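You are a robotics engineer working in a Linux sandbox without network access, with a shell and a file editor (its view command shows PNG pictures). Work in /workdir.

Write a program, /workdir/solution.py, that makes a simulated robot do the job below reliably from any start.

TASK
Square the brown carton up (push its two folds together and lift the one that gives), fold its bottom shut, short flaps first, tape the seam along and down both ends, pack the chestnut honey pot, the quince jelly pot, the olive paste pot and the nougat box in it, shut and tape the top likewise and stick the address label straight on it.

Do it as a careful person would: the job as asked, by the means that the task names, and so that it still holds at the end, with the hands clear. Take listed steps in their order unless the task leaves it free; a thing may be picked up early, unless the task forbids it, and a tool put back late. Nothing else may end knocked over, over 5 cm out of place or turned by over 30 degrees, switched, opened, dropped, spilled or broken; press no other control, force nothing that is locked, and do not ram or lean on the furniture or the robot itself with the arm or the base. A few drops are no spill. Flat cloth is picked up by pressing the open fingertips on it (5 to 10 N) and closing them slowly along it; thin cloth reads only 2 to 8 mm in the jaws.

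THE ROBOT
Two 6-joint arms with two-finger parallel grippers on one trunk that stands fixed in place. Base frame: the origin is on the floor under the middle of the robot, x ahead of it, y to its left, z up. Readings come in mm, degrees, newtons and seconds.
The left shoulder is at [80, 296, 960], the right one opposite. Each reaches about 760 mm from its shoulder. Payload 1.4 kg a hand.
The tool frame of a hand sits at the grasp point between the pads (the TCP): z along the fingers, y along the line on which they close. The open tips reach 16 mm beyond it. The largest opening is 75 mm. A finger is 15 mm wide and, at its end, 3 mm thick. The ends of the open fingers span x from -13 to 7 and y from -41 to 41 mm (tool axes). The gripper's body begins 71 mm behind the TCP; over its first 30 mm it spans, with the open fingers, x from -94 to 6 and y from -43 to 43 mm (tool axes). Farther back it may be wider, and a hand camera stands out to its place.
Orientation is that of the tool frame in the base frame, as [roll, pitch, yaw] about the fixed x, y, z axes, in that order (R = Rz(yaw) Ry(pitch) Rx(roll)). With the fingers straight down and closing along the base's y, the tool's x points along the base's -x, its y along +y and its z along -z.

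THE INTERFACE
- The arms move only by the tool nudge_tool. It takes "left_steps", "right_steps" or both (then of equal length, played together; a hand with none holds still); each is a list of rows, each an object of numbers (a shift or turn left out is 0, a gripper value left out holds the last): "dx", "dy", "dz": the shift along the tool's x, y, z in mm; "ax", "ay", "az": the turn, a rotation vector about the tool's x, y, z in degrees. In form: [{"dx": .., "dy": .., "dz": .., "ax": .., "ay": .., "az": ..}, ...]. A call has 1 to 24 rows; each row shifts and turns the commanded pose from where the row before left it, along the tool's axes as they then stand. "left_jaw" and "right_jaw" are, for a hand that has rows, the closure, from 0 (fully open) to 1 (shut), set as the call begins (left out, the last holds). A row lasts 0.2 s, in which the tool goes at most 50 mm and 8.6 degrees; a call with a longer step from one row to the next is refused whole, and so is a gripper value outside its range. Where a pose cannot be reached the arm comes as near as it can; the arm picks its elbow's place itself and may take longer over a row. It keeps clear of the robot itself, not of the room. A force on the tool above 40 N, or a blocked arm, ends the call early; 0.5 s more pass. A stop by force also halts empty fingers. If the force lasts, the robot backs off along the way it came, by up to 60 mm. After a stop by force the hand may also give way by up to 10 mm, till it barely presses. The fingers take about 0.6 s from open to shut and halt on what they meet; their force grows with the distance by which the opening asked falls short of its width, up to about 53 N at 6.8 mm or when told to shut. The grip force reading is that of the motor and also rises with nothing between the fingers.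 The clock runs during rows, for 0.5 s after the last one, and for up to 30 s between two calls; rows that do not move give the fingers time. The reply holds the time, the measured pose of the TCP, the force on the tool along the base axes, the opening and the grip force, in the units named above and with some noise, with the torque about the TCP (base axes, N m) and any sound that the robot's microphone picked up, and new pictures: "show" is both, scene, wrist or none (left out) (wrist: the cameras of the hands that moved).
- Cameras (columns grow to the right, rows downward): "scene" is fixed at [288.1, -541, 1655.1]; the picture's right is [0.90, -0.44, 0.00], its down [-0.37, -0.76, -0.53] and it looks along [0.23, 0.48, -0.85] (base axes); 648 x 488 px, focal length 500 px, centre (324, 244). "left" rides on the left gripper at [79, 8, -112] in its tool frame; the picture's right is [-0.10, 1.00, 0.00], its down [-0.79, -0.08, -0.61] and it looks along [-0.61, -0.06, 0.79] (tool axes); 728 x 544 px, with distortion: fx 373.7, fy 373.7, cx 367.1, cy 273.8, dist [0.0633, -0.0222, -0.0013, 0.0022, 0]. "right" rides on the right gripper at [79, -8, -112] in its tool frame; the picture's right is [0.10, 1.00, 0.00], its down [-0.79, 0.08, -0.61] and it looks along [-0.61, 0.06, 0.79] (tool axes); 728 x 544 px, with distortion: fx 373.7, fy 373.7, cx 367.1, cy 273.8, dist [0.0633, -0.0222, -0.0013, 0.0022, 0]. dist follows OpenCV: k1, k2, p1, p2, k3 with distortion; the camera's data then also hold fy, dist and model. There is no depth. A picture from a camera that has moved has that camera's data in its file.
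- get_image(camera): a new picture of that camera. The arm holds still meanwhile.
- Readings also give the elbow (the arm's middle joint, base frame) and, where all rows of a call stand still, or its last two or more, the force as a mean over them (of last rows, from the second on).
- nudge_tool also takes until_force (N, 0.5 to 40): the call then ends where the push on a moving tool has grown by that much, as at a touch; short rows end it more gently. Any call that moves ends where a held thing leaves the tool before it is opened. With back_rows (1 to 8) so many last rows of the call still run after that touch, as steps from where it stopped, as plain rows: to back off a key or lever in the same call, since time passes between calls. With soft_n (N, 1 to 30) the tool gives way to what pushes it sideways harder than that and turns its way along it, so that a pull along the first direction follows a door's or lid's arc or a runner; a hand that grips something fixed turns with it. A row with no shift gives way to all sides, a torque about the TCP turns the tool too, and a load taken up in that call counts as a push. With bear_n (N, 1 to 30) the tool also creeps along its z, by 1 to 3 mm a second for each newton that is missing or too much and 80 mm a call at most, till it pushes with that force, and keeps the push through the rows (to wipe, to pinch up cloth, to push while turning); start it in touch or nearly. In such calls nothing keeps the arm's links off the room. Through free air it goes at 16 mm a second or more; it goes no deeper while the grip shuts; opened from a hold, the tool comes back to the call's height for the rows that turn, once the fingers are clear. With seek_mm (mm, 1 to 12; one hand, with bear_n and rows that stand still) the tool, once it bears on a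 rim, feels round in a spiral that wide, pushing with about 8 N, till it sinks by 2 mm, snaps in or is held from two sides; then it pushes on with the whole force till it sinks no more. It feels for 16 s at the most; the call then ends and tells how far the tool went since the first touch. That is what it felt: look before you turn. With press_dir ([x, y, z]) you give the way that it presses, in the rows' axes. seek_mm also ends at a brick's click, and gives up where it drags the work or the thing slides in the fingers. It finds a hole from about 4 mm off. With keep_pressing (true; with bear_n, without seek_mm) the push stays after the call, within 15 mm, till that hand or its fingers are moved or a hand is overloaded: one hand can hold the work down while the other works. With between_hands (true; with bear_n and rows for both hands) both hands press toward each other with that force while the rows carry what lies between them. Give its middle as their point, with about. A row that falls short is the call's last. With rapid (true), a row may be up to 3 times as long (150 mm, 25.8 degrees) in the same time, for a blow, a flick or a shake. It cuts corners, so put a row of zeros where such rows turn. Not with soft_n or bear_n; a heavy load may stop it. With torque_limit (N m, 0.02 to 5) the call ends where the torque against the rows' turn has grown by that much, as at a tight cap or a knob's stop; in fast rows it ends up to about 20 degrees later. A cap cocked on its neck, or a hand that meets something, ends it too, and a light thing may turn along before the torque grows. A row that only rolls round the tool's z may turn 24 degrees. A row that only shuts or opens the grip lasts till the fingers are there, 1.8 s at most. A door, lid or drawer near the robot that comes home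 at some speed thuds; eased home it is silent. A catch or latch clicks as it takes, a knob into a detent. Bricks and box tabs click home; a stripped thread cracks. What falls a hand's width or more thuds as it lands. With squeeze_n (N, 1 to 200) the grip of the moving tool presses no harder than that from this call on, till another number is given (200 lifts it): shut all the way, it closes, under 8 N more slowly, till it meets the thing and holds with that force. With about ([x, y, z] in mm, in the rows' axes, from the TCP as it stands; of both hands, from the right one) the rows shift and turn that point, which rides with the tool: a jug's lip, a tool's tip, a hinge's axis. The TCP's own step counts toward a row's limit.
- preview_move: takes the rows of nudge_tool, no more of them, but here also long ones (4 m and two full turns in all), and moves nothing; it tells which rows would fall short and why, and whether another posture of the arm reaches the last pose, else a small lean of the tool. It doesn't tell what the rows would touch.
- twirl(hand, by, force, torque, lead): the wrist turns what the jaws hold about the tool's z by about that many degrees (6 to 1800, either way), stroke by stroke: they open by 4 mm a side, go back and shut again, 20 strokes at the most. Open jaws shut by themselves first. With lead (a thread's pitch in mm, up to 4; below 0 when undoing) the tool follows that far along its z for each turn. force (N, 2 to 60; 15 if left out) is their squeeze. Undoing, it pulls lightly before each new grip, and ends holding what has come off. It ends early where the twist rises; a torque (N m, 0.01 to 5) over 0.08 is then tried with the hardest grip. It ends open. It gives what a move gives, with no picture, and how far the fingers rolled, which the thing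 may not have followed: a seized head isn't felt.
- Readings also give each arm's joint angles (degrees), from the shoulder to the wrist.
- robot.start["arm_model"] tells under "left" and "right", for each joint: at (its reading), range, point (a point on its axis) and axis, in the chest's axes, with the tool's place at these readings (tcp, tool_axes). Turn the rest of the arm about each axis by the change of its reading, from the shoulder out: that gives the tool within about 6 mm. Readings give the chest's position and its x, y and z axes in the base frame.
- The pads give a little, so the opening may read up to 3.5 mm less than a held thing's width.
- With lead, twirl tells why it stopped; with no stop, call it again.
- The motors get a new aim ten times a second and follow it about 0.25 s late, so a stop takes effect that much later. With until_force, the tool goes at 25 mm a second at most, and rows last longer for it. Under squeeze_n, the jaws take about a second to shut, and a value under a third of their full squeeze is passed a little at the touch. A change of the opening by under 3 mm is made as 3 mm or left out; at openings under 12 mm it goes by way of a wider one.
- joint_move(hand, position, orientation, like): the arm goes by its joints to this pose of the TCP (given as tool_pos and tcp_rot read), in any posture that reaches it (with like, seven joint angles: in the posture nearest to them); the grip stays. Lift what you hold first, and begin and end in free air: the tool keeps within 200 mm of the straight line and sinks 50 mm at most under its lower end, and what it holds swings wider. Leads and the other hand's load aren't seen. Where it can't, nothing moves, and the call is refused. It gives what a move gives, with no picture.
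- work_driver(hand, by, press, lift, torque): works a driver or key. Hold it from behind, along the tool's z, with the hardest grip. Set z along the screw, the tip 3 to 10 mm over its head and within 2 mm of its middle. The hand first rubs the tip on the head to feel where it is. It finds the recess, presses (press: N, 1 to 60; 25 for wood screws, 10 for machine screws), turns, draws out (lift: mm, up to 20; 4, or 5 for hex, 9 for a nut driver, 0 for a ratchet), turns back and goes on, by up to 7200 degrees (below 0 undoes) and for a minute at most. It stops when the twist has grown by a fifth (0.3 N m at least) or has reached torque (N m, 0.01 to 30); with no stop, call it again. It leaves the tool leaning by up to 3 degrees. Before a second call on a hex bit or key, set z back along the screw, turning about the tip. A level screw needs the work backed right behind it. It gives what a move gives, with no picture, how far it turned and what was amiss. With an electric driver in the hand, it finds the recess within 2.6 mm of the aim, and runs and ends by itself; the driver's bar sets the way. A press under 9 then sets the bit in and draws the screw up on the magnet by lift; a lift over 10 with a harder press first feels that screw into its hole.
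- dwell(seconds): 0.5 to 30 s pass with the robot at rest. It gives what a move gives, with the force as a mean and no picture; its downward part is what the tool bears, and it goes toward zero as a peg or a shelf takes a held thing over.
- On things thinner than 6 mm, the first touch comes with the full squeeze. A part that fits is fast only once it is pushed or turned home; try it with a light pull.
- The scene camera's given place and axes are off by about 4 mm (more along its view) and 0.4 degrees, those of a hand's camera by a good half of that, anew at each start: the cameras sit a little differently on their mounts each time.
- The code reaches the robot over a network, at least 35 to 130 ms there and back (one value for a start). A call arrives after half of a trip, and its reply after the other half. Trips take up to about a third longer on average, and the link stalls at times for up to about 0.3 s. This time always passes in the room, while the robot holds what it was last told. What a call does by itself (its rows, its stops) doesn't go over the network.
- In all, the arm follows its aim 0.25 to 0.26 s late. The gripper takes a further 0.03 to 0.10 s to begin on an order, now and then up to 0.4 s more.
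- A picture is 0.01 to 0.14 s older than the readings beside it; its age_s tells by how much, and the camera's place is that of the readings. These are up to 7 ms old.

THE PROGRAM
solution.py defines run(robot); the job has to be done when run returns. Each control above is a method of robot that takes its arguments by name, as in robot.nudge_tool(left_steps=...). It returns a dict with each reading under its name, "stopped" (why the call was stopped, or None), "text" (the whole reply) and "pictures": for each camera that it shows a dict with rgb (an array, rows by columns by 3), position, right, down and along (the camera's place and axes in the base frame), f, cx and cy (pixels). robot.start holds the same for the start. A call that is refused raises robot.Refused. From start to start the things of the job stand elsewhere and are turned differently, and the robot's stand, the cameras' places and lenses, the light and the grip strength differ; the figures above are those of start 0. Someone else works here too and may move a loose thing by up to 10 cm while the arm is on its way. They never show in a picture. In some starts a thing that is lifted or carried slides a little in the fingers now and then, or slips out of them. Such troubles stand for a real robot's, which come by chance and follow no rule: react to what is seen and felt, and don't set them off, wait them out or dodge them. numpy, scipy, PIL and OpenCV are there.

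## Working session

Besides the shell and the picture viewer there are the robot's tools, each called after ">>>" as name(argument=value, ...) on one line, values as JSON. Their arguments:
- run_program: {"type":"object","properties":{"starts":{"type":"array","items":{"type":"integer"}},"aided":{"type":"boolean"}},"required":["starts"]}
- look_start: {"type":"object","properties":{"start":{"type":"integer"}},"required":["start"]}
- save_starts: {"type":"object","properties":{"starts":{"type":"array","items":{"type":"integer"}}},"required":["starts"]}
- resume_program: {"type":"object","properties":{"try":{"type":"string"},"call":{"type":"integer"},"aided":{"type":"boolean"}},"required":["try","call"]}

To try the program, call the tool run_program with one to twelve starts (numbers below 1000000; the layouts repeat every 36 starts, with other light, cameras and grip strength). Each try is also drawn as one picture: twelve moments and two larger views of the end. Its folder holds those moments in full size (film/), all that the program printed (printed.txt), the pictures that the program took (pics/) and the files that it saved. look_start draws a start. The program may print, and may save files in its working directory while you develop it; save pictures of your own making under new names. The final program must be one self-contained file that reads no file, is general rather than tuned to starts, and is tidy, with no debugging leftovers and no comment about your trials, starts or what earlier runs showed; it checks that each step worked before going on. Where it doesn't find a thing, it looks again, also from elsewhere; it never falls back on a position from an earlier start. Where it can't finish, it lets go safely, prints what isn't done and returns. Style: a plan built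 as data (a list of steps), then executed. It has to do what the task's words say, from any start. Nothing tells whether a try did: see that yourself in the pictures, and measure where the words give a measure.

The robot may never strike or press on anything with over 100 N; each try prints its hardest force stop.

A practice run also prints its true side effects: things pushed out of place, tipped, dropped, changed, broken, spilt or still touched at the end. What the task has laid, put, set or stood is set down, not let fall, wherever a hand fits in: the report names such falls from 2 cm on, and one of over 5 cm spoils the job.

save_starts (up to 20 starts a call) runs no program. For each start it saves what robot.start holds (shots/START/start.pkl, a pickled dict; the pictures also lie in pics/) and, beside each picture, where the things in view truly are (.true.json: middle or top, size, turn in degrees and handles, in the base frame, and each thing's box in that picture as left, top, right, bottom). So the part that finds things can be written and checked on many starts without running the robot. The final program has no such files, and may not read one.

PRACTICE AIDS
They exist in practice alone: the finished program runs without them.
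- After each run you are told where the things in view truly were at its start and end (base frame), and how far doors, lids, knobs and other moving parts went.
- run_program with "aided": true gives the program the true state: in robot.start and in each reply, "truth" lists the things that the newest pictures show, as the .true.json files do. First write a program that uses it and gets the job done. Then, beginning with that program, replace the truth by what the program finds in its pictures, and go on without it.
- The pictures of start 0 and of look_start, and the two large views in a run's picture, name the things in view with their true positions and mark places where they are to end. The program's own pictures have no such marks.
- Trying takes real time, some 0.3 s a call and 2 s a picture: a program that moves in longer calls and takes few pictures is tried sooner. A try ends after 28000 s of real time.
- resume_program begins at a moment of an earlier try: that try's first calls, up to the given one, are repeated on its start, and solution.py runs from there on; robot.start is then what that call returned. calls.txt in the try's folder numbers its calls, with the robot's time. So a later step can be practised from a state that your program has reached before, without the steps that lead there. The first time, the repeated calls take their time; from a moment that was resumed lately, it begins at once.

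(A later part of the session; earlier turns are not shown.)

```bash
cd /workdir; cat src/i_tape.py src/j_label.py src/d_carton.py; cat dev/runner.py dev/stub.sh
```

```text
    # ---- the tape

    def find_gun(self):
        rig, views = self.rig, [self.rig.picture('scene')]
        for y in (-520, -400, -640, -250):
            gun = spot_gun(views) if self.gun is None else self.gun
            target = vec(450, y, TABLE) if gun is None else place(gun, (-140, 45, 0))
            views += filter(None, [rig.look(RIGHT, target, vec(0.3, (y + 520) / 400, -1), 330)])
            self.gun = spot_gun(views)
            if self.gun is not None and len(views) > 1:
                rig.things['gun'], self.views = gun_boxes(self.gun), views
                return
        raise Trouble('the tape gun is not to be seen')

    def turn_gun(self, goal):
        """Takes the gun by its handle and slides it over the table till it lies at the goal."""
        rig, random, count = self.rig, self.rig.random, 2000
        lean, along = random.uniform(-35, 35, count), random.uniform(-270, -195, count)
        grips = gun_grasp(lean, random.choice([0, 180], count), along)
        ways = np.array([self.gun, self.gun, *between(self.gun, goal, 30, 12), goal]) @ grips[:, None]
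        ways[:, [0, -1]] = ways[:, [0, -1]] @ pose(-55 * Z)
        way = ways[rig.choose(RIGHT, ways, 0.5 * np.abs(lean) + 0.3 * np.abs(along + 215), ['gun'], 55, [])]
        if not 17 < self.grasp(RIGHT, way[0], way[1], 55, 30) < 26:
            raise Trouble('the gun\'s handle is not in the fingers')
        rig.move({RIGHT: way[2:-1]}, twist=4)
        rig.settle({RIGHT: way[-2]})
        self.gun, rig.things['gun'] = goal, gun_boxes(goal)
        self.let_go(RIGHT, 55)

    def return_gun(self):
        """Lays the gun as it lay before it was used."""
        for _ in range(3):
            self.find_gun()
            off = change_between(self.gun @ GUN_MIDDLE, self.gun_home @ GUN_MIDDLE)
            if norm(off[:3]) < 20 and norm(off[3:]) < 10:
                return
            self.turn_gun(self.gun_home)
        raise Trouble('the gun is not back in its place')

    def take_gun(self):
        """Takes the gun with the hand's camera toward the roller; turns it first if the wrist can't get round."""
        rig, hold = self.rig, gun_grasp(15)
        for _ in range(3):
            self.find_gun()
            self.gun_home = self.gun if self.gun_home is None else self.gun_home
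            goals = np.array([turned(self.gun, angle * Z, place(self.gun, (-215, 32, 0))) for angle in range(0, 91, 5)])
            room = rig[RIGHT].reach(goals @ hold)[1]
            if room[0] > 8:
                break
            self.turn_gun(goals[np.argmax(np.minimum(room, 16))])
        if not 17 < self.grasp(RIGHT, self.gun @ hold @ pose(-50 * Z), self.gun @ hold, 55, 200) < 26:
            raise Trouble('the gun\'s handle is not in the fingers')
        self.gun_in_hand = inverse(hold)
        del rig.things['gun']
        rig.shift(RIGHT, 60 * Z, step=10)
        rig[RIGHT].load = gun_balls(self.gun_in_hand)

    def hold_shut(self, end):
        """The left hand's open fingers press both long flaps down, near the seam's left end."""
        rig, carton, seam, count = self.rig, self.carton, seam_of(self.carton), 600
        slant, flip = rig.random.uniform(10, 55, (count, 1, 1)), rig.random.choice([-1, 1], (count, 1, 1))
        rotation = axes(-Z * cos(slant) - seam[:3, 0] * sin(slant), y=seam[:3, 1] * flip)
        ways = touching(place(seam, [(199, 0, height) for height in (85, 40, 0)]), Z, rotation)
        shut = carton.changed(flaps=np.where(np.arange(2)[:, None] == end, 90, carton.flaps))
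        way = self.pick(LEFT, [carton, shut, shut], (ways, np.abs(slant.ravel() - 35)), 60)
        rig.travel(LEFT, way[0], jaws={LEFT: 75}, margin=15)
        rig.guide(LEFT, TIP)
        rig.glide({LEFT: way[0]})
        rig.glide({LEFT: way[1]}, step=7)
        rig.glide({LEFT: way[2]}, {LEFT: -6 * Z}, jaws={LEFT: 44}, squeeze_n=30)
        rig.glide({LEFT: way[2]}, {LEFT: -15 * Z})
        self.keep(shut)

    def tape(self, end):
        """Rolls the tape up the right end, along the seam and down the left end, and cuts it there."""
        rig, seam, count = self.rig, seam_of(self.carton), 3000

        def gun(along, up, lean, *_):
            return gun_at(place(seam, (along, 0, up)), seam[:3, 0], float(lean)) @ inverse(self.gun_in_hand)

        def roll(rows):
            for row in rows:
                off = rig.glide({RIGHT: gun(*row)}, {RIGHT: row[3] * seam[:3, 0] - row[4] * Z})
                HOOK(self, row, off)
        self.hold_shut(end)
        HOOK(self, 'held')
        rig.travel(RIGHT, gun(*STROKE['up'][0]), step=25, twist=6)
        rig.guide(RIGHT, self.gun_in_hand[:3, 3])
        rig.heard.clear()
        roll(STROKE['up'] + STROKE['along'])
        self.lift_off(LEFT)
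        rig.park(LEFT)
        roll(STROKE['on'])
        sight = unit(rig.random.normal(0, 1, (count, 3)) * rig.random.uniform(0, 0.6, (count, 1)) - Z)
        spots = place(seam, rig.random.uniform((110, -70, 0), (190, -45, 0), (count, 3)))
        rotation = axes(sight, rig.random.normal(0, 1, (count, 3)))
        ways = np.stack([touching(spots + height * Z, Z, rotation) for height in (40, 0, 0, 0)], 1)
        passing = rig.joints(RIGHT, np.array([gun(*STROKE['down'][k]) for k in (0, 1, 7, -1)]))
        way = ways[rig.choose(LEFT, ways, 30 * (1 + sight[:, 2]), ['carton'], 0, self.carton.boxes(), 25, other=passing)]
        rig.travel(LEFT, way[0], jaws={LEFT: 0}, margin=15)
        self.press(LEFT, way[:2], 14)
        roll(STROKE['down'])
        self.lift_off(LEFT)
        rig.park(LEFT)
        rig.shift(RIGHT, 90 * Z)
        print(rig.heard.count('rip'), rig.heard.count('snap'))

    def put_gun(self):
        rig, frame = self.rig, self.gun @ inverse(self.gun_in_hand)
        rig.travel(RIGHT, shifted(frame, 50 * Z), step=25, twist=6)
        rig.guide(RIGHT, self.gun_in_hand[:3, 3])
        for height in (25, 8, -2):
            rig.glide({RIGHT: shifted(frame, height * Z)})
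        rig[RIGHT].load = NO_LOAD
        rig.things['gun'] = gun_boxes(self.gun)
        rig.move({RIGHT: frame}, jaws={RIGHT: 55}, hold=3)
        rig.move({RIGHT: frame @ pose(-70 * Z)})

    def seal(self, end):
        self.take_gun()
        HOOK(self, 'gun')
        self.tape(end)
        self.put_gun()
        self.find_carton([RIGHT], shear=0.3, flaps=2)

    # ---- the label

    def keep_label(self, frame):
        self.label = frame
        self.rig.things.update(feeder=[box.moved(frame) for box in FEEDER], label=[LABEL.moved(frame)])

    def label_way(self, carton, count=6000):
        """How the left hand draws the label off and lays it on the carton: its way, its grip and the label's place."""
        rig, random = self.rig, self.rig.random
        dip, swing, flip = random.uniform(0, 18, count), random.uniform(-50, 50, count), random.choice([-1, 1], count)
        grips = by_tip(15 * X, spin(2, swing) @ spin(1, dip) @ axes(np.tile(X, (count, 1)), y=np.outer(flip, Z)))
        goals = seam_of(carton) @ pose(171 * X + np.outer(random.choice([-33, 33], count), Y), spin(2, 180))
        laying = [pose((x, 0, height), spin(1, 36)) @ pose(-15 * X)
                  for x, height in ((50, 105), (50, 75), (36, 60), (27, 45), (22, 30), (20, 17))]
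        drawing = [pose((x, 0, height)) for x, height in ((-40, 0), (0, 0), (-25, 8), (-45, 70))]
        ways = np.stack([self.label @ move @ grips for move in drawing] + [goals @ move @ grips for move in laying], 1)
        k = rig.choose(LEFT, ways, dip + 0.3 * np.abs(swing), ['feeder', 'label', 'carton'], 14,
                       carton.boxes() + rig.things['feeder'])
        print('label', rig.chosen, dip[k], swing[k])
        return ways[k], grips[k], goals[k]

    def clear_feeder(self):
        """Looks at the label, and slides the carton away from it if the hand has no room between them."""
        rig = self.rig
        rig.park(RIGHT)
        self.views = [view for sight in (vec(.5, 0, -1), vec(1, -.3, -.6))
                      if (view := rig.look(LEFT, place(self.label, 40 * X), self.label[:3, :3] @ sight, 250))]
        self.keep_label(self.search('label', spot_label))

        def tried(middle):
            self.label_way(self.carton if middle is None else self.carton.placed(middle, self.sides()[0], SEAM))
            return middle
        middle = first_possible(tried, [None] + [self.stand_near(self.bench + (-10, -by), (620, 440)) for by in (60, 110)])
        if middle is not None:
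            self.bring_to(middle)
            rig.park(RIGHT)

    def stick_label(self):
        """The left hand draws the label off its feeder and lays it on a top flap; the right one presses it on."""
        rig, count = self.rig, 4000
        self.clear_feeder()
        way, grip, goal = self.label_way(self.carton)
        self.grasp(LEFT, way[0], way[1], 24, 30)
        rig.move({LEFT: way[2:4]}, step=5)
        rig.things['label'] = []
        rig[LEFT].load = block((40, 115), (-38, 38), (-40, 0), inverse(grip)).balls(20)
        rig.travel(LEFT, way[4], step=25, twist=6)
        rig[LEFT].load = NO_LOAD
        rig.guide(LEFT, TIP)
        for frame in way[4:]:
            rig.glide({LEFT: frame})
        rotation, lean = self.leaning(count)
        dabs = np.stack([touching(place(goal, (x, 0, 0)), Z, rotation) for x in (62, 96, 19)], 1)
        later = rig.joints(LEFT, np.array([way[-1], shifted(way[-1], -50 * goal[:3, 0]), rig[LEFT].forward(HOME)]))
        dabs = dabs[rig.choose(RIGHT, dabs, lean, ['carton'], 0, self.carton.boxes(), other=later)]
        rig.travel(RIGHT, shifted(dabs[0], 40 * Z), jaws={RIGHT: 0}, margin=15)
        self.press(RIGHT, [shifted(dabs[0], 20 * Z), dabs[0]], 9)
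        rig.grip(LEFT, 10, hold=5)
        rig.glide({LEFT: shifted(way[-1], -50 * goal[:3, 0])}, step=4)
        rig.park(LEFT)
        for dab in dabs[1:]:
            self.lift_off(RIGHT, 20)
            self.press(RIGHT, [shifted(dab, 20 * Z), dab], 9)
        self.lift_off(RIGHT)

    def clear_hands(self):
        for hand in HANDS:
            self.rig.park(hand)


# ---------------------------------------------------------------- the carton

LENGTH, WIDTH, CARD, FLAP = 220.0, 160.0, 3.5, 81.0
HINGE = (50.5, 47.0, 50.5, 47.0)
FRONT, LEFT_END, BACK, RIGHT_END = range(4)
BOTTOM, TOP = 0, 1
FLAT = 2.0


class Carton:
    """Own axes: x to its left end, y from front wall to back wall, z to its top, from the tube's middle.

    spot: x, y and yaw on the table. Lying on its front wall, its top points the way of the yaw, and from
    there it is tipped about its long axis: by 90 it stands on its head, by 270 upright. opened is the
    angle between front wall and left end. flaps[BOTTOM or TOP][wall] is 90 when shut.
    """

    def __init__(self, spot, opened=FLAT, tipped=0.0, flaps=np.zeros((2, 4)), lift=0.0):
        self.spot, self.opened, self.tipped, self.lift = np.array(spot, float), opened, tipped, lift
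        self.flaps = np.array(flaps, float)
        end = HINGE[FRONT] + (FLAP if sin(tipped) > 0 else CARD / 2)
        height = abs(cos(tipped)) * (CARD + sin(opened) * WIDTH / 2) + abs(sin(tipped)) * end
        self.frame = (flat_pose(*spot, TABLE + height + lift) @ pose(rotation=spin(1, tipped) @ axes(X, Y))
                      @ pose(-cos(opened) * WIDTH / 2 * X))
        self.ahead, self.left = spin(2, spot[2]).T[:2]

    def changed(self, **changes):
        return Carton(**{key: getattr(self, key) for key in ('spot', 'opened', 'tipped', 'flaps', 'lift')} | changes)

    def moved(self, move):
        return self.changed(spot=np.r_[place(move, np.r_[self.spot[:2], 0])[:2], self.spot[2] + yaw_of(move[:3, 0])])

    def placed(self, middle, wall, direction):
        """The carton with its middle at a place, and a wall facing a direction."""
        here = self.frame[:3, 3] * (1, 1, 0)
        return self.moved(flat_pose(*middle, yaw_of(direction) - yaw_of(self.outward(wall)), 0) @ pose(-here))

    def opened_to(self, angle, keep):
        """The carton at another angle, with one wall left where it is."""
        was, spot = self.boxes()[keep].frame, self.spot.copy()
        spot[2] += wrap(yaw_of(was[:3, 0]) - yaw_of(self.changed(opened=angle).boxes()[keep].frame[:3, 0]))
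        spot[:2] += (was - self.changed(opened=angle, spot=spot).boxes()[keep].frame)[:2, 3]
        return self.changed(opened=angle, spot=spot)

    def folded(self, end, angles):
        """The carton with the flaps of some walls at other angles."""
        flaps = self.flaps.copy()
        flaps[end, list(angles)] = list(angles.values())
        return self.changed(flaps=flaps)

    def on_flap(self, end, wall, out, along=0.0):
        """A point on a flap's outer face, so far out from its hinge and along it from the middle; and the normal."""
        frame, outer = self.flap(end, wall).frame, -1 if end == TOP else 1
        return place(frame, [along, outer * CARD / 2, out - FLAP / 2]), outer * frame[:3, 1]

    def outward(self, wall):
        folds = self.folds()
        return self.frame[:3, :3] @ unit(np.cross(folds[(wall + 1) % 4] - folds[wall], Z))

    def wall_toward(self, direction):
        return max(range(4), key=lambda wall: self.outward(wall) @ direction)

    def folds(self):
        side = vec(-cos(self.opened), sin(self.opened), 0) * WIDTH
        front = np.array([-X, X]) * LENGTH / 2
        return np.vstack([front, front[::-1] + side]) - side / 2

    def boxes(self):
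        """Four walls, four bottom flaps, four top flaps."""
        folds, walls, flaps = self.folds(), [], ([], [])
        for k in range(4):
            a, b = folds[k], folds[(k + 1) % 4]
            along = unit(b - a)
            out = np.cross(along, Z)
            middle = (a + b) / 2 + out * CARD / 2
            walls.append(Box(self.frame @ pose(middle, axes(Z, along)), (norm(b - a), CARD, 2 * HINGE[k])))
            for end, up in ((BOTTOM, -Z), (TOP, Z)):
                reach = up * cos(self.flaps[end, k]) - out * sin(self.flaps[end, k])
                frame = pose(middle + up * HINGE[k] + reach * FLAP / 2, axes(reach, along))
                flaps[end].append(Box(self.frame @ frame, (norm(b - a) - 6, CARD, FLAP)))
        return walls + flaps[BOTTOM] + flaps[TOP]

    def balls(self, frame):
        """Balls along the tube's edges and across its walls, in the axes of a frame."""
        folds = self.folds()
        ring = np.vstack([np.linspace(a, b, 4, endpoint=False) for a, b in zip(folds, np.roll(folds, -1, 0))])
        ends = HINGE[FRONT] - 6 + FLAP * cos(self.flaps.min(1))
        middles = np.vstack([ring + z * Z for z in np.linspace(-ends[BOTTOM], ends[TOP], 5)])
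        return np.c_[place(inverse(frame) @ self.frame, middles), np.full(len(middles), 14)]

    def rim(self):
        """Points a little inside the edges of walls and flaps."""
        return np.vstack([place(box.frame, [(x, 0, z) for x in (-1, 0, 1) for z in (-1, 1)] * (box.half - 4))
                          for box in self.boxes()])

    def flap(self, end, wall):
        return self.boxes()[4 + 4 * end + wall]

    def parts(self):
        return [box.corners() for box in self.boxes()]


def table_map(views, colour, z, cell=6.0):
    """A plan of the table: above 0 where the colour shows at height z, below 0 where bare table does."""
    xs, ys = np.arange(100, 900, cell), np.arange(-800, 550, cell)
    grid = np.stack([*np.meshgrid(xs, ys, indexing='ij'), np.full((len(xs), len(ys)), z)], -1)
    score = sum(view.sample(colour, grid) - view.sample('table', grid) for view in views)
    return grid, (score / np.maximum(sum(view.sees(grid).astype(int) for view in views), 1)).astype(np.float32)


def best_rectangle(grid, score, size, rim, yaws):
    """x, y, yaw and score of the rectangle that is fullest inside and emptiest around."""
    cell = grid[1, 0, 0] - grid[0, 0, 0]
    steps = np.arange(-(count := int((norm(size) / 2 + rim) / cell) + 1), count + 1) * cell
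    offsets, best = np.stack(np.meshgrid(steps, steps, indexing='ij'), -1), (0, 0, 0, -np.inf)
    for yaw in yaws:
        out = (np.abs(offsets @ spin(2, yaw)[:2, :2]) - np.asarray(size) / 2).max(-1)
        inside, around = out < 0, (out > 0) & (out < rim)
        fits = cv2.filter2D(score, -1, (inside / inside.sum() - 0.6 * around / around.sum()).astype(np.float32),
                            borderType=cv2.BORDER_CONSTANT)
        where = np.unravel_index(fits.argmax(), fits.shape)
        if fits[where] > best[3]:
            best = (*grid[where][:2], yaw, fits[where])
    return best


def flat_shape(values):
    return {'card': Carton(values).parts()}


def spot_flat_carton(views):
    """A first guess at where the flat carton lies; None if it does not show."""
    x, y, yaw, score = best_rectangle(*table_map(views, 'card', TABLE + 9), (262, 380), 30, range(-90, 90, 3))
    return vec(x - 80 * sin(yaw), y + 80 * cos(yaw), yaw) if score > 0.5 else None


def half_turned(spot):
    return np.r_[place(flat_pose(*spot), [0, -WIDTH, 0])[:2], wrap(spot[2] + 180)]


def right_way_round(spot, views):
    """The flat carton's outline is the same both ways round; the slots between its flaps are not."""
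    frame, darkness = flat_pose(*spot, TABLE + 11), []
    for slot in (-50, -110):
        points = place(frame, [[[s * x, slot + y, 0] for s in (-1, 1) for x in range(62, 124, 6)]
                               for y in range(-16, 17, 2)])
        depth = 0.0
        for view in views:
            seen = view.sees(points).all(0)
            if seen.sum() > 3:
                level = view.at(view.colours[..., 2], view.project(points))[:, seen].mean(1)
                depth += (np.median(level) - level.min()) * seen.sum()
        darkness.append(depth)
    return spot if darkness[0] >= darkness[1] else half_turned(spot)
from dv import *
import contextlib
def brief(job,tag,cams=('scene',)):
    rb=job.rig.robot; T={}
    for c in cams: job.rig.picture(c); T.update(rb.fresh)
    o=f'   [{tag}] #{rb.n}'
    for n,t in sorted(T.items(),key=lambda k:(k[0].split()[-2:],k[0])):
        c=[int(v) for v in t.get('centre',[])]
        if n=='brown carton': o+=f" C{c} y{t['yaw']:.0f} t{t['tilt']}"
        elif 'flap' in n or n.endswith('left wall'): o+=' '+''.join(w[0] for w in n.split()[2:]).replace('bf','B').replace('tf','T')+f"{t['now']:.0f}"
        elif c and 'carton' not in n:
            key=(c,round(t.get('yaw',0)),t.get('tilt',0)); was=SEEN.get(n); SEEN[n]=key
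            if was is not None and (norm(np.subtract(c,was[0]))>3 or abs(key[2]-was[2])>3): o+=f" !{n[:12]}{c} y{key[1]} t{key[2]}"
    print(o.replace(', ',','))
SEEN={}
def hook(job,tag,*a):
    if tag=='finger':
        h=a[0]; arm=job.rig[h]; F=flat_pose(*job.carton.spot); print('   ',h[0],'tip',place(inverse(F)@arm.tool,arm.point),'miss',a[1]@F[:3,:3],'F',arm.force@F[:3,:3])
    elif isinstance(tag,str):
        if job.rig.robot.truth: brief(job,tag)
        if tag in('pinned','raised','held'):
            for h in HANDS: rep(job,h,'      ')
_fc=Job.find_carton
def fc(job,*a,**k):
    try: return _fc(job,*a,**k)
    except Trouble: sheet(job,job.views,'lost.png'); raise
    finally: cs(job,f'   #{job.rig.robot.n}')
Job.find_carton=fc
def go(robot,resume=None,until=None,plan=None):
    main.HOOK=hook; t=time.time(); plan=plan or PLAN; msg='done'
    with open('log.txt','w',buffering=1) as f, contextlib.redirect_stdout(f):
        if resume: job=restore(robot,resume[0],str(resume[1])); first=resume[1]+1; job.views=[]
        else: job=begin(robot); first=0
        for n,tr in job.rig.robot.truth.items():
            if 'centre' in tr: SEEN[n]=([int(v) for v in tr['centre']],round(tr.get('yaw',0)),tr.get('tilt',0))
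        for k,(name,step,*a) in list(enumerate(plan))[first:until]:
            print(f'>> {k} {name} {time.time()-t:.0f}s')
            try: job.attempt(step,*a) if hasattr(job,'attempt') else step(job,*a)
            except Exception as e:
                msg=f'{k} {name}: {e!r} @'+'/'.join(f'{x.name}' for x in traceback.extract_tb(e.__traceback__)[1:]); print(msg)
                if not isinstance(e,Trouble): traceback.print_exc(file=f)
                brief(job,'fail',('scene',LEFT,RIGHT)); break
            if k and job.rig.robot.truth: brief(job,'end')
            save(job,str(k))
    print(msg,f'{time.time()-t:.0f}s cpu{time.process_time():.0f}')
    return job
#!/bin/bash
cat > /workdir/solution.py <<F
import os; os.environ['OPENBLAS_NUM_THREADS']='1'
import sys; sys.path.insert(0,'/workdir/dev')
from runner import *
def run(robot): go(robot$1)
F
```

```bash
cd /workdir; cat dev/sim.py dev/build.py; cat src/d_things.py
```

```text
"""whole plan on an ideal robot with known layouts: planning failures"""
import sys,io,contextlib,multiprocessing as mp
from dv import *
import dv
WORLDS=pickle.load(open('/workdir/dev/worlds.pkl','rb'))
class Blank:
    pass
class Fake:
    Refused=KeyError
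    def __init__(s,start): s.start=start; s.n=0; s.rows=0; s.pics=0
    def reply(s):
        r={'stopped':None,'text':s.__dict__.pop('text',''),'t':0}; s.n+=1
        for h in HANDS:
            r[h+'_tool_pos']=s.T[h][:3,3].tolist(); r[h+'_tcp_rot']=Rotation.from_matrix(s.T[h][:3,:3]).as_euler('xyz',degrees=True).tolist(); r[h+'_width']=s.w[h]; r[h+'_wrist_force']=[0,0,0]; r[h+'_gripper_force']=0
        return r
    def nudge_tool(s,**k):
        s.rows+=max(len(k.get(h+'_steps',[])) for h in HANDS)
        for h in HANDS:
            for r in k.get(h+'_steps',[]):
                d=vec(r['dx'],r['dy'],r['dz']); a=vec(r['ax'],r['ay'],r['az']); assert norm(d)<=50 and norm(a)<=8.6,r
                s.T[h]=s.T[h]@pose(d,turn(a))
            if h+'_jaw' in k:
                s.w[h]=75*(1-k[h+'_jaw'])
                if k[h+'_jaw']==1 and 'squeeze_n' in k:
                    p=s.job.rig[h].goal[:3,3][None]; d={n:min(b.distance(p)[0] for b in bs) for n,bs in s.job.rig.things.items() if bs}; n=min(d,key=d.get)
                    s.w[h]=0.2 if d[n]>8 else {'gun':21.8,'carton':2.9,NOUGAT:38.7,HONEY:51,OLIVE:51,QUINCE:51}.get(n,.2)
        return s.reply()
    def dwell(s,**k): return s.reply()
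class F2:
    def __init__(s,shape,guess,*a,**k): s.values=np.array(guess,float); s.quality=1; s.matched=100; s.doubt=s.values*0
def patch(fake):
    dv.Fit=main.Fit=F2; main.GIVE*=0; main.STICK*=0
    main.Rig.touch=lambda s,ways,far,**k:(s.move({h:shifted(s[h].goal,w*far/4) for h,w in ways.items()}),list(ways))[1]
    main.match=lambda views,marks,frames:np.ones(len(frames))
    def pic(s,c): fake.pics+=1; return Blank()
    main.Rig.picture=pic
    main.spot_gun=lambda *a:fake.job.gun if fake.job.gun is not None else fake.world['gun']
    main.spot_label=lambda *a:fake.world['label']; main.spot_leaflet=lambda *a:fake.world['leaflet']
    main.spot_good=lambda n,*a:fake.job.rig.things[n][0] if n in fake.job.rig.things else good_at(n,*fake.world['goods'][n])
    main.HOOK=lambda *a:None
    main.spot_flat_carton=lambda v:fake.job.carton.spot
    main.table_edge=lambda v,o,*a:-fake.world['front'] if o[0] else fake.world['side']
    if os.path.exists('/workdir/dev/simx.py'): exec(open('/workdir/dev/simx.py').read(),dict(globals(),fake=fake))
def make(s):
    fake=Fake(pickle.load(open(f'/workdir/shots/{s%36}/start.pkl','rb'))); fake.world=WORLDS[s%36]; patch(fake); job=fake.job=Job(fake); rig=job.rig; rig.random=np.random.default_rng(s)
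    fake.T={h:rig[h].aim for h in HANDS}; fake.w={h:75 for h in HANDS}
    rig.things['unknown']=[block((170,1000),(-800,600),(TABLE,TABLE+85)),block((640,1000),(-600,200),(TABLE,1050))]
    for h in HANDS: rig[h].calibrate(rig.random.normal(0,1,17)*ARM_SPREAD*.7); rig.park(h)
    job.keep(Carton(fake.world['spot'])); job.views=[Blank()]; return job
def one(s,plan=None,verbose=False):
    out=io.StringIO(); t=time.time(); msg='ok'
    with contextlib.redirect_stdout(sys.stdout if verbose else out):
        job=make(s); marks=[]
        for name,f,*a in (plan or PLAN[1:int(os.environ.get("UNTIL",99))]):
            print('>>',name,job.rig.robot.n,round(time.time()-t,1))
            try: f(job,*a)
            except Trouble as e:
                msg=f'{name}: {e} @'+'/'.join(x.name for x in traceback.extract_tb(e.__traceback__)[1:-1]); break
    open(f'/tmp/sim_{s}.txt','w').write(out.getvalue()); rb=job.rig.robot
    return f"{s} {msg} [{rb.n}c {rb.rows}r {rb.pics}p {time.time()-t:.0f}s aside{out.getvalue().count('aside')} b{job.bench.astype(int)} p{job.packing.astype(int)}]"
if __name__=='__main__':
    S=[int(a) for a in sys.argv[1:]] or range(36)
    if len(S)==1: print(one(S[0],verbose=True))
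    else:
        with mp.Pool(2) as p:
            for r in p.imap(one,S): print(r,flush=True)
import glob
def build(out='/workdir/dev/main.py'):
    open(out,'w').write(''.join(open(f).read() for f in sorted(glob.glob('/workdir/src/[a-z]_*.py'))))
if __name__=='__main__': build()


# ---------------------------------------------------------------- the tape gun

# Own axes: from the roller's middle, x from the handle to the roller, z up as it lies on the table.
ROLLER, GUN_HEIGHT = 12.0, 29.0
GUN_MIDDLE = pose((-141, 50, 0))
HANDLE = block((-294, -166), (22, 42), (-16, 16))


def gun_shape(frame):
    return {'tape': [place(frame, drum(-104.5, 59, 54, (-24, 24)))],
            'red': [place(frame, drum(-104.5, 59, 37, (24, 25))), HANDLE.moved(frame).corners()]}


def gun_boxes(frame):
    roll = [Box(frame @ flat_pose(-104.5, 59, yaw, 0), (104, 60, 58)) for yaw in (0, 60, 120)]
    return roll + [HANDLE.moved(frame), block((-100, 12), (-12, 28), (-29, 25), frame),
                   block((-177, -100), (5, 45), (-29, -25), frame)]


def gun_balls(frame):
    balls = ([(x, y, z, 28) for x, y, z in drum(-104.5, 59, 28, [0], 6)] + [(x, 32, 0, 17) for x in range(-280, -160, 28)]
             + [(x, y, z, 14) for x, y in ((0, 0), (-22, 14), (-50, 12)) for z in (-14, 14)])
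    return np.c_[place(frame, np.array(balls)[:, :3]), np.array(balls)[:, 3]]


def gun_grasp(lean, roll=180.0, along=-190.0):
    """The tool frame on the handle, in the gun's axes."""
    return pose(np.multiply.outer(along, X) + 32 * Y, spin(1, -lean) @ DOWN @ spin(2, roll))


def gun_at(point, way, lean):
    """The gun with its roller at a point, set to roll along a level way, its handle leaning ahead from upright."""
    return pose(point, axes(np.cross(Z, way), -Z) @ spin(2, lean))


def spot_gun(views):
    """The frame of the gun that lies on the table; None if it does not show."""
    hub = pose((-104.5, 59, 0))
    frames = table_moves(vec(450, -300, TABLE), 450, 8)[0] @ flat_pose(450, -300, 0, TABLE + GUN_HEIGHT)
    score = match(views, [('red', drum(0, 0, 25, [25], 8), 0.5), ('tape', drum(0, 0, 46, [24], 12), 0.5)], frames)
    frames = frames[score.argmax()] @ pose(rotation=spin(2, np.arange(0.0, 360, 3))) @ inverse(hub)
    turned_score = match(views, [('red', [(x, 32, 16) for x in range(-285, -170, 12)], 1)], frames)
    if min(score.max(), turned_score.max()) < 0.55:
        return None
    guess = frames[turned_score.argmax()]
    fit = Fit(lambda v: gun_shape(flat_pose(*v, guess[2, 3])), [*guess[:2, 3], yaw_of(guess[:3, 0])], (12, 12, 4), views, 16)
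    return flat_pose(*fit.values, guess[2, 3]) if fit.quality > 0.4 else None


# ---------------------------------------------------------------- the goods

HONEY, QUINCE, OLIVE, NOUGAT = GOODS = ('chestnut honey pot', 'quince jelly pot', 'olive paste pot', 'nougat box')
TINTS = {HONEY: ('yellow', 'tape'), QUINCE: ('white', 'red'), OLIVE: ('table', 'olive'), NOUGAT: ('blue', 'blue')}
SLOTS = {HONEY: (-79, 16), QUINCE: (-32, -16), OLIVE: (15, 16), NOUGAT: (76, -21)}


def good_at(name, x, y, yaw=0.0, floor=TABLE):
    kind, size = (Box, (60, 40, 70)) if name == NOUGAT else (Drum, (52, 52, 66))
    return kind(flat_pose(x, y, yaw, floor + size[2] / 2), size)


def good_shape(name, frame):
    if name == NOUGAT:
        return {'blue': [Box(frame, (60, 40, 70)).corners()]}
    lid = place(frame, drum(0, 0, 24, (22, 33)))
    return {'other': [place(frame, drum(0, 0, 26, (-29, 17))), lid], TINTS[name][0]: [lid]}


def spot_good(name, views, about, reach, screens):
    """A good that stands within reach of a place; None if it does not show there."""
    (top, side), ring = TINTS[name], drum(0, 0, 22, (-22, 6), 12)
    frames = table_moves(about, reach, 6)[0] @ good_at(name, *about[:2]).frame
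    score = match(views, [(top, drum(0, 0, 17, [33], 8), 0.35), (side, np.c_[ring, unit(ring * (1, 1, 0))], 0.65)], frames)
    if score.max() < 0.45:
        return None
    frame = frames[score.argmax()]
    if name == NOUGAT:
        frames = table_moves(frame[:3, 3], 15, 3, range(0, 180, 6))[0] @ frame
        inside = [(x, y, z) for x in (-25, 0, 25) for y in (-15, 15) for z in (-30, 35)]
        frame = frames[match(views, [('blue', inside, 1)], frames).argmax()]
    fit = Fit(lambda v: good_shape(name, good_at(name, *v).frame), [*frame[:2, 3], yaw_of(frame[:3, 0])], (8, 8, 10),
              views, 16, {'other': screens}, gap=5)
    return good_at(name, *fit.values)


# ---------------------------------------------------------------- the table and the leaflet on it

def table_edge(views, outward, distances, along):
    """How far out in a direction the table shows."""
    points = np.outer(distances, outward)[:, None] + np.outer(along, np.abs(np.cross(outward, Z))) + TABLE * Z
    bare = sum(view.sample('table', points) for view in views) > 0.5 * sum(view.sees(points) * 1 for view in views)
    return distances[bare.mean(1) > 0.25].max(initial=distances[0])


def spot_leaflet(views, edge):
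    """Blocks for the leaflet that stands like a tent behind the carton; None if it does not show."""
    middle = vec(edge + 450, -250, TABLE)
    frames = table_moves(middle, 250, 10, range(-24, 25, 3))[0] @ pose(middle)
    marks = [('white', [(4, y, 10) for y in range(-195, 196, 65)], 0.5),
             ('table', [(-12, y, 0) for y in range(-195, 196, 130)] + [(10, -228, 0), (10, 228, 0)], 0.5)]
    score = match(views, marks, frames)
    frame = frames[score.argmax()]
    if score.max() > 0.65:
        return [block((-4, 120), (-218, 218), (0, 305), frame @ pose(rotation=spin(1, 18)))]
    return None


# ---------------------------------------------------------------- the label

# Own axes: from the middle of the edge that stands out of the feeder, x along the label, z up.
LABEL_HEIGHT = 75.0
LABEL = block((0, 115), (-38, 38), (-0.2, 0))
FEEDER = [block((33, 142), (-59, 59), (-LABEL_HEIGHT, -1)), block((24, 33), (-50, 50), (-6, -1))]


def spot_label(views):
    """The frame of the label on its feeder; None if it does not show."""
    middle = vec(560, 100, TABLE + LABEL_HEIGHT)
    frames = table_moves(middle, 330, 8, range(-56, 57, 8))[0] @ pose(middle - 70 * X)
    around = [(x, y, 0) for x in (50, 75, 100, 128) for y in (-49, 49)] + [(128, y, 0) for y in (-20, 20)]
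    score = match(views, [('white', [(x, y, 0) for x in (8, 40, 75, 105) for y in (-30, 30)], 0.5), ('dark', around, 0.5)],
                  frames)
    if score.max() < 0.6:
        return None
    guess = frames[score.argmax()]
    fit = Fit(lambda v: {'white': [LABEL.moved(flat_pose(*v)).corners()]}, [*guess[:2, 3], yaw_of(guess[:3, 0]), middle[2]],
              (12, 12, 6, 2), views, 16, gap=7)
    return flat_pose(*fit.values) if fit.quality > 0.5 else None
```

```bash
cd /workdir; ls; ls tries 2>/dev/null | tail -5; D=$(dirname $(find . -name calls.txt | head -1)); echo $D; grep -l "left the tool" $(dirname $D)/*/calls.txt $(dirname $D)/*/log.txt $(dirname $D)/*/printed.txt 2>/dev/null | head -30; cat dev/dv.py | head -80
```

```text
dev
pics
runs
shots
solution.py
src
start0
v
./runs/081_start0
./runs/079_start13/log.txt
./runs/081_start5/log.txt
./runs/083_start3/log.txt
./runs/083_start3/printed.txt
"""development harness: checkpoints, logging"""
import sys, pickle, os, time, traceback, gzip
sys.path.insert(0,'/workdir/dev')
from main import *
import main
np.set_printoptions(precision=1,suppress=True,linewidth=220)
class Proxy:
    def __init__(s,r,n=0): s._r=r; s.n=n; s.start=r.start; s.Refused=r.Refused; s.truth={}; s.t=0; s.fresh={}
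    def __getattr__(s,k):
        f=getattr(s._r,k)
        def g(**kw):
            r=f(**kw); s.n+=1; s.t=r.get('t',s.t)
            if r.get('truth'): s.fresh={t['name']:t for t in r['truth']}; s.truth.update(s.fresh)
            if r.get('stopped'): print(f'  STOP#{s.n}',r['stopped'][:110])
            for l in r.get('text','').split('\n'):
                if not l.startswith(('heard: rip','left_','right_','t:','chest','left joints','right joints','stopped','taken','force stops','stops so')) and l.strip() and 'stops so far' not in l: print(f'  #{s.n}',l[:150])
            return r
        return g
def state(job,tag='',cams=('scene',),gun=False,names=()):
    rb=job.rig.robot; T={}; vs=[]
    for c in cams: vs.append(job.rig.picture(c)); T.update(rb.fresh)
    o=f'{tag} #{rb.n} |'
    for n,t in sorted(T.items(),key=lambda k:(k[0].split()[-2:],k[0])):
        if n=='brown carton': o+=f" C{[int(v) for v in t['centre']]} y{t['yaw']:.0f} t{t['tilt']}"
        elif 'flap' in n or 'wall' in n:
            if n.endswith(('right wall','back wall')) and 'brown carton left wall' in T: continue
            o+=' '+''.join(w[0] for w in n.split()[2:]).replace('bf','B').replace('tf','T')+f"{t['now']:.0f}"
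        elif ('gun' in n and gun) or ('tape' in n and 'gun' not in n) or any(k in n for k in names): o+=f" {n[:10]}{t.get('centre')} y{t.get('yaw')} t{t.get('tilt')}"
    print(o); return vs
def rep(job,h,tag=''):
    a=job.rig[h]; e=change_between(a.tool,a.goal)
    print(f'{tag} {h[0]} p{a.tool[:3,3]} lag{e[:3]} {e[3:]} F{a.force} w{a.width} q{a.q.round().astype(int)}')
def save(job,name):
    rb=job.rig.robot; job.rig.robot=None; keep={k:job.__dict__.pop(k) for k in ('views','fit') if k in job.__dict__}
    pickle.dump((job,rb.n,rb.truth),open(f'ck_{name}.pkl','wb')); job.rig.robot=rb; job.__dict__.update(keep); print(f'== {name} call {rb.n} t{rb.t}')
def restore(robot,run,name):
    job,n,truth=pickle.load(open(f'/workdir/runs/{run}/ck_{name}.pkl','rb')); job.rig.robot=Proxy(robot,n); job.rig.robot.truth=truth
    for k,v in Job.__new__(Job).__dict__.items(): pass
    job.__dict__.setdefault('gun',None); job.rig.__dict__.setdefault('heard',[]); c=job.carton
    if c is not None and 'tipped' not in c.__dict__: job.keep(Carton(np.r_[place(c.frame,c.folds()[:2].mean(0))[:2],yaw_of(c.frame[:3,2])],c.opened))
    return job
def begin(robot):
    rb=Proxy(robot); rb.truth={t['name']:t for t in robot.start.get('truth',[])}; return Job(rb)
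def dump(obj,name):
    for v in obj.get('views',[]): v.likeness={}; v.colours=v.colours.astype(np.float16)
    pickle.dump(obj,open(name,'wb'))
    for v in obj.get('views',[]): v.colours=v.colours.astype(np.float32)
def undump(name):
    obj=pickle.load(open(name,'rb'))
    for v in obj.get('views',[]): v.colours=v.colours.astype(np.float32)
    return obj
def draw(view,parts=(),frame=None,col=(255,0,255),im=None,wire=False):
    if im is None:
        im=view.rgb[:,:,::-1].copy(); cv2.drawContours(im,cv2.findContours(view.hidden,1,1)[0],-1,(255,255,0),1)
    if wire:
        for p in parts: cv2.polylines(im,[cv2.convexHull(np.clip(view.project(p,frame)*8,-2e5,2e5).astype(np.int32))],True,col,1,shift=3)
    elif len(parts): cv2.drawContours(im,cv2.findContours(view.outline(parts,frame),1,1)[0],-1,col,1)
    return im
def truth_things(job):
    T=job.rig.robot.truth; job.rig.things.pop('unknown',None)
    for n,t in T.items():
        if 'centre' in t and 'size' in t and 'carton' not in n and 'label' not in n.replace('label feeder','') and 'gun' not in n:
            job.rig.things[n]=[Box(flat_pose(*t['centre'][:2],t['yaw'],t['centre'][2]),t['size'])]
    print(list(job.rig.things))
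def tip_pose(point,rotation): return pose(point-rotation@TIP,rotation)
def pad_pose(point,rotation,width,side): return pose(point-rotation@vec(-1,side*width/2,15),rotation)
def check(job,h,T,skip=('table','carton','other'),w=None):
    q,room=job.rig[h].reach(T); c=job.rig.clearance(h,q,skip=skip,width=w); print(h,q.round(),round(float(room)),round(float(c))); return room>0 and c>-3
def tilts(rig,n,z,spread,x=None):
    zz=unit(unit(z)+rig.random.normal(0,1,(n,3))*rig.random.uniform(0,spread,(n,1)))
    R=axes(zz,rig.random.normal(0,1,(n,3)) if x is None else np.broadcast_to(x,(n,3))+rig.random.normal(0,spread,(n,3)))
    return R,np.degrees(np.arccos(np.clip(zz@unit(z),-1,1)))
def spot_of(job):
    x,y,yaw=job.carton.spot; F=flat_pose(x,y,yaw,0)
    return (lambda s,u,z: place(F,[u,110-s,z])),F[:3,0],F[:3,1]
def now(job,*names):
    T=job.rig.robot.truth; return [T.get('brown carton '+n,{}).get('now') for n in names]
def cs(job,tag=''):
    c=job.carton; print(f'{tag} fit {c.spot} o{c.opened:.0f} B{c.flaps[0].round().astype(int)} T{c.flaps[1].round().astype(int)} q{job.fit.quality:.2f}/{job.fit.matched}')
def sheet(job,views,name,parts=None,scale=.6,cols=3):
```

```bash
cd /workdir; for r in 079_start13 081_start5; do grep -n -B6 -A8 "left the tool" runs/$r/log.txt | cut -c1-190 | head -40; echo ------; done; grep -n -B3 -A3 "out of reach" runs/083_start3/log.txt | cut -c1-260; ls runs | tail -20 | tr '\n' ' '; du -sh runs; df -h /workdir | tail -1
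```

```text
77-left [22.7 10.5 15.1] [386.6 -35.7 975.5] [ -1.4 -56.4 -82.5] [ 25.3 -67.8 -69. ]
78-   #323 fit [ 415.  -138.4 -145.3] o88 B[-1 24 -2 95] T[0 2 1 0] q0.92/304
79-   [shortL] #324 bB-1 fB-1 lB24 rB95 C[477,-88,851] y125 t90 lw88 fT-0 rT0
80-right [47.  13.7  6.2] [ 410.4 -209.1  984.3] [ 45.9  63.6 -62.1] [ 33.  21. -92.]
81-   [shorts] #332 bB-1 fB-1 lB24 rB92 C[474,-85,851] y125 t90 lw88 bT1 lT1 rT0
82-left [14.1  7.3 25.9] [430.4 -15.1 963. ] [ 54.3 -79.3 -27.5] [ 69.9 -68.6 -20.4]
83:  STOP#350 stopped in row 3 (left hand): the held thing left the tool; the commanded pose is now the measured one
84-   #350 fit [ 415.  -138.4 -145.3] o88 B[42 86 -2 86] T[0 2 1 0] q0.92/304
85:RETRY stopped in row 3 (left hand): the held thing left the tool; the commanded pose is now the measured one
86- WHY right reach 148 of 4000 per pt [ 222  374  420  865  906  923  971 1007 1018 1062]
87-  clear per pt [ 0  0  0  0  0  0  0 24 25 94]
88-  gaps [-22.8 -24.4 -24.4 -22.1 -24.1 -10.2 -11.1  -9.7  -8.1  -2.1] z [32.7 94.4 -4.3] [ 51.4  65.4 -55.5] [(-24, 'work', 5, 'pt', 2, 'ball', 22), (-24, 'work', 6, 'pt', 1, 'ball', 24), 
89-RETRY the right hand has no room at [ 396. -128.  905.]
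90- WHY right reach 146 of 4000 per pt [ 229  380  448  869  889  925  969 1001 1015 1054]
91-  clear per pt [ 0  0  0  0  0  0  0 25 27 85]
92-  gaps [-24.3 -25.6 -23.  -26.1 -23.1  -9.1  -7.5  -1.2  -0.8   8.2] z [14.1 98.9 -5.3] [ 36.8  63.7 -67.8] [(-26, 'work', 6, 'pt', 3, 'ball', 8), (-23, 'work', 5, 'pt', 2, 'ball', 22), (
93-RETRY the right hand has no room at [ 405. -141.  906.]
------
9-slide [363.5 -72.7   4.4] [475.9 -89.3 -17.9] 25
10-chestnut honey pot [31.7 34.2  1.1] -4.975842298661455 [  6.2   6.1 -99.6] [ -2.2   8.4 -99.6]
11-gone 93.77934733626911
12-chestnut honey pot [43.1 16.1  3. ] -29.16905270219587 [ 41.  -26.4 -87.3] [  2.   48.7 -87.3]
13-gone 4.204523071786843
14-   grasp [-0.8 -0.9  0.7 -0.6 -0.1  0.2] 51.2
15:  STOP#76 stopped in row 6 (left hand): the held thing left the tool; the commanded pose is now the measured one
16:RETRY stopped in row 6 (left hand): the held thing left the tool; the commanded pose is now the measured one
17-right [34.6  9.2 22.4] [423.7  22.2 805.2] [ 77.8 -24.1 -58.1] [ 44.2  39.1 -80.7]
18-slide [363.5 -72.7   4.4] [486.5 -94.5 -24.8] 26
19-left [13.7 23.5  4.9] [319.5 -37.2 747.1] [  5.5  -4.6 -99.7] [  5.5  -4.6 -99.7]
20-right [46.6 20.4  0. ] [ 406.6 -301.6  747. ] [   0.   -0. -100.] [   0.   -0. -100.]
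21-tip [-147.6  -28.9    8.8] [-2.8  2.2  2.6] 22.7
22-tip [-138.4  -24.6    5.8] [-3.1  1.5  1.7] 22.8
23-tip [-126.6  -23.8    8.7] [-8.1 -0.4  2.5] 22.1
24-tip [-125.8  -24.    11.5] [-6.2 -0.2 -3.4] 23.1
------
44-    l tip [-108.  -119.5   61.6] miss [ -7.   -1.3 -12.8] F [-1.2 -0.9 -4.7]
45-    l tip [ -93.  -119.    75.6] miss [ -7.9  -1.9 -10.9] F [-7.2  6.4 -4.3]
46-    l tip [-147.1 -122.5   35.8] miss [ 2.8  1.6 13.7] F [ 3.8 -7.1 -2. ]
47:  #180 left hand out of reach, approached as far as the arm can: row 2 (row 2: the arm would meet the other arm; short by 10.0 mm and 0.0 degrees)
48-RETRY an arm has fallen short
49-right [16.3  9.2 19.5] [347.8 -94.2 885.7] [ 90.6  19.8 -37.5] [ 34.1 -22.9 -91.2]
50-slide [ 452.7 -111.8  -12.5] [ 452.7 -111.8  -12.5] 20
078_start0 078_start13 078_start17 078_start5 079_start0 079_start13 079_start17 079_start5 080_start0 081_start0 081_start13 081_start17 081_start5 082_start0 082_start13 082_start26 082_start3 083_start13 083_start26 083_start3 1.3G	runs
/dev/vda        252G  2.9G   79G   4% /
```

```bash
cd /workdir; sed -n 1,60p runs/081_start5/log.txt | grep -v "^tip\|WHY\|gaps\|clear per" | cut -c1-210 | head -40; sed -n 74,79p runs/081_start5/calls.txt | cut -c1-200; ls runs/081_start5 | tr '\n' ' '
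```

```text
>> 0 find the flat carton 0s
== 0 call 43 t75.5
>> 1 find the other things 64s
table 250.0 490.0 bench [ 420. -120.] [380. -55.]
   [end] #58 bB0 rB-0 C[368,-72,722] y-85 t0 bT0 rT-0
== 1 call 58 t106.3
>> 2 square the carton up 91s
right [35.7  9.2 22. ] [391.4  -6.2 847.7] [ 79.9 -14.1 -58.5] [ 44.8  39.2 -80.3]
slide [363.5 -72.7   4.4] [475.9 -89.3 -17.9] 25
chestnut honey pot [31.7 34.2  1.1] -4.975842298661455 [  6.2   6.1 -99.6] [ -2.2   8.4 -99.6]
gone 93.77934733626911
chestnut honey pot [43.1 16.1  3. ] -29.16905270219587 [ 41.  -26.4 -87.3] [  2.   48.7 -87.3]
gone 4.204523071786843
   grasp [-0.8 -0.9  0.7 -0.6 -0.1  0.2] 51.2
  STOP#76 stopped in row 6 (left hand): the held thing left the tool; the commanded pose is now the measured one
RETRY stopped in row 6 (left hand): the held thing left the tool; the commanded pose is now the measured one
right [34.6  9.2 22.4] [423.7  22.2 805.2] [ 77.8 -24.1 -58.1] [ 44.2  39.1 -80.7]
slide [363.5 -72.7   4.4] [486.5 -94.5 -24.8] 26
left [13.7 23.5  4.9] [319.5 -37.2 747.1] [  5.5  -4.6 -99.7] [  5.5  -4.6 -99.7]
right [46.6 20.4  0. ] [ 406.6 -301.6  747. ] [   0.   -0. -100.] [   0.   -0. -100.]
   [pinned] #123 bB0 fB-0 lB1 rB-0 !chestnut hon[515,158,753] y-98 t0 lw2 bT0 fT0 lT0 rT-0
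       l p[373.  -63.8 734.1] lag[-32.3  15.7 -33.1] [ 1.9 10.8 -0.8] F[-6.1  5.1 27.8] w0.0 q[ 59  50 103  -1 107 -61]
       r p[ 396.1 -167.7  899.7] lag[-4.5 -1.2  6.7] [-0.1  0.4  1.3] F[4.4 2.2 0.3] w0.0 q[ 36  31  89  69 107 -57]
pin at [-118.8  -26.2    2.4]
   [raised] #139 bB-1 fB-0 lB1 rB1 lw2 bT0 fT0 lT0
       l p[375.6 -64.8 736. ] lag[-34.9  16.8 -35.1] [ 2.4 11.3 -1.1] F[-5.1  4.1 27.4] w0.0 q[ 59  50 103  -2 108 -61]
       r p[ 389.  -105.7  877.4] lag[-3.9  0.6  4.7] [0.2 0.3 0.1] F[-3.9 -0.2  1. ] w0.0 q[ 11  23 116  26  51  48]
   #151 fit [469.1 -67.2 -21.9] o3 B[ 0 -1  0  0] T[1 1 1 1] q0.98/290
RETRY the carton has stayed flat
right [34.4  9.2 22.4] [405.9  59.8 781.7] [ 78.9 -20.1 -58. ] [ 44.2  39.1 -80.7]
slide [469.1 -67.2 -21.9] [469.1 -67.2 -21.9] 23
   [pinned] #178 bB-1 fB-0 lB-6 rB1 lw2 bT0 fT0 rT0
       l p[346.9 -46.5 729.6] lag[-22.1   7.4 -25.6] [ 0.   8.2 -1.3] F[-12.4   3.2  29.7] w0.0 q[ 61  48 110  -4 110 -56]
       r p[ 394.1 -218.2  918.5] lag[-5.5 -0.4  5.5] [1.2 0.5 0.8] F[ 4.2 -0.9 -0.5] w0.0 q[ -1  20 100  66  73  78]
pin at [-123.1  -27.5   -2.1]
   [raised] #194 bB-0 fB-0 lB-6 rB0 lw2 bT0 fT0 lT0
       l p[351.6 -48.1 730.7] lag[-26.7   9.1 -26.8] [ 0.9  9.2 -1.8] F[-4.6  2.8 22.1] w0.0 q[ 61  48 110  -5 111 -56]
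       r p[370.9 -87.4 879.4] lag[-4.4 -0.   2.7] [ 0.4  0.2 -0.1] F[-4.2 -0.9 -0.5] w0.0 q[ 15  22 115  29  52  47]
   #204 fit [482.9 -66.9 -20.6] o2 B[  1 -10   1  -2] T[1 1 1 2] q0.97/220
RETRY the carton has stayed flat
74 126.6 s nudge_tool
75 129.6 s nudge_tool
76 132.6 s nudge_tool
77 133.4 s nudge_tool
78 136.4 s nudge_tool
79 138.1 s nudge_tool
calls.txt ck_0.pkl ck_1.pkl film film.png log.txt pics printed.txt solution.py 
```

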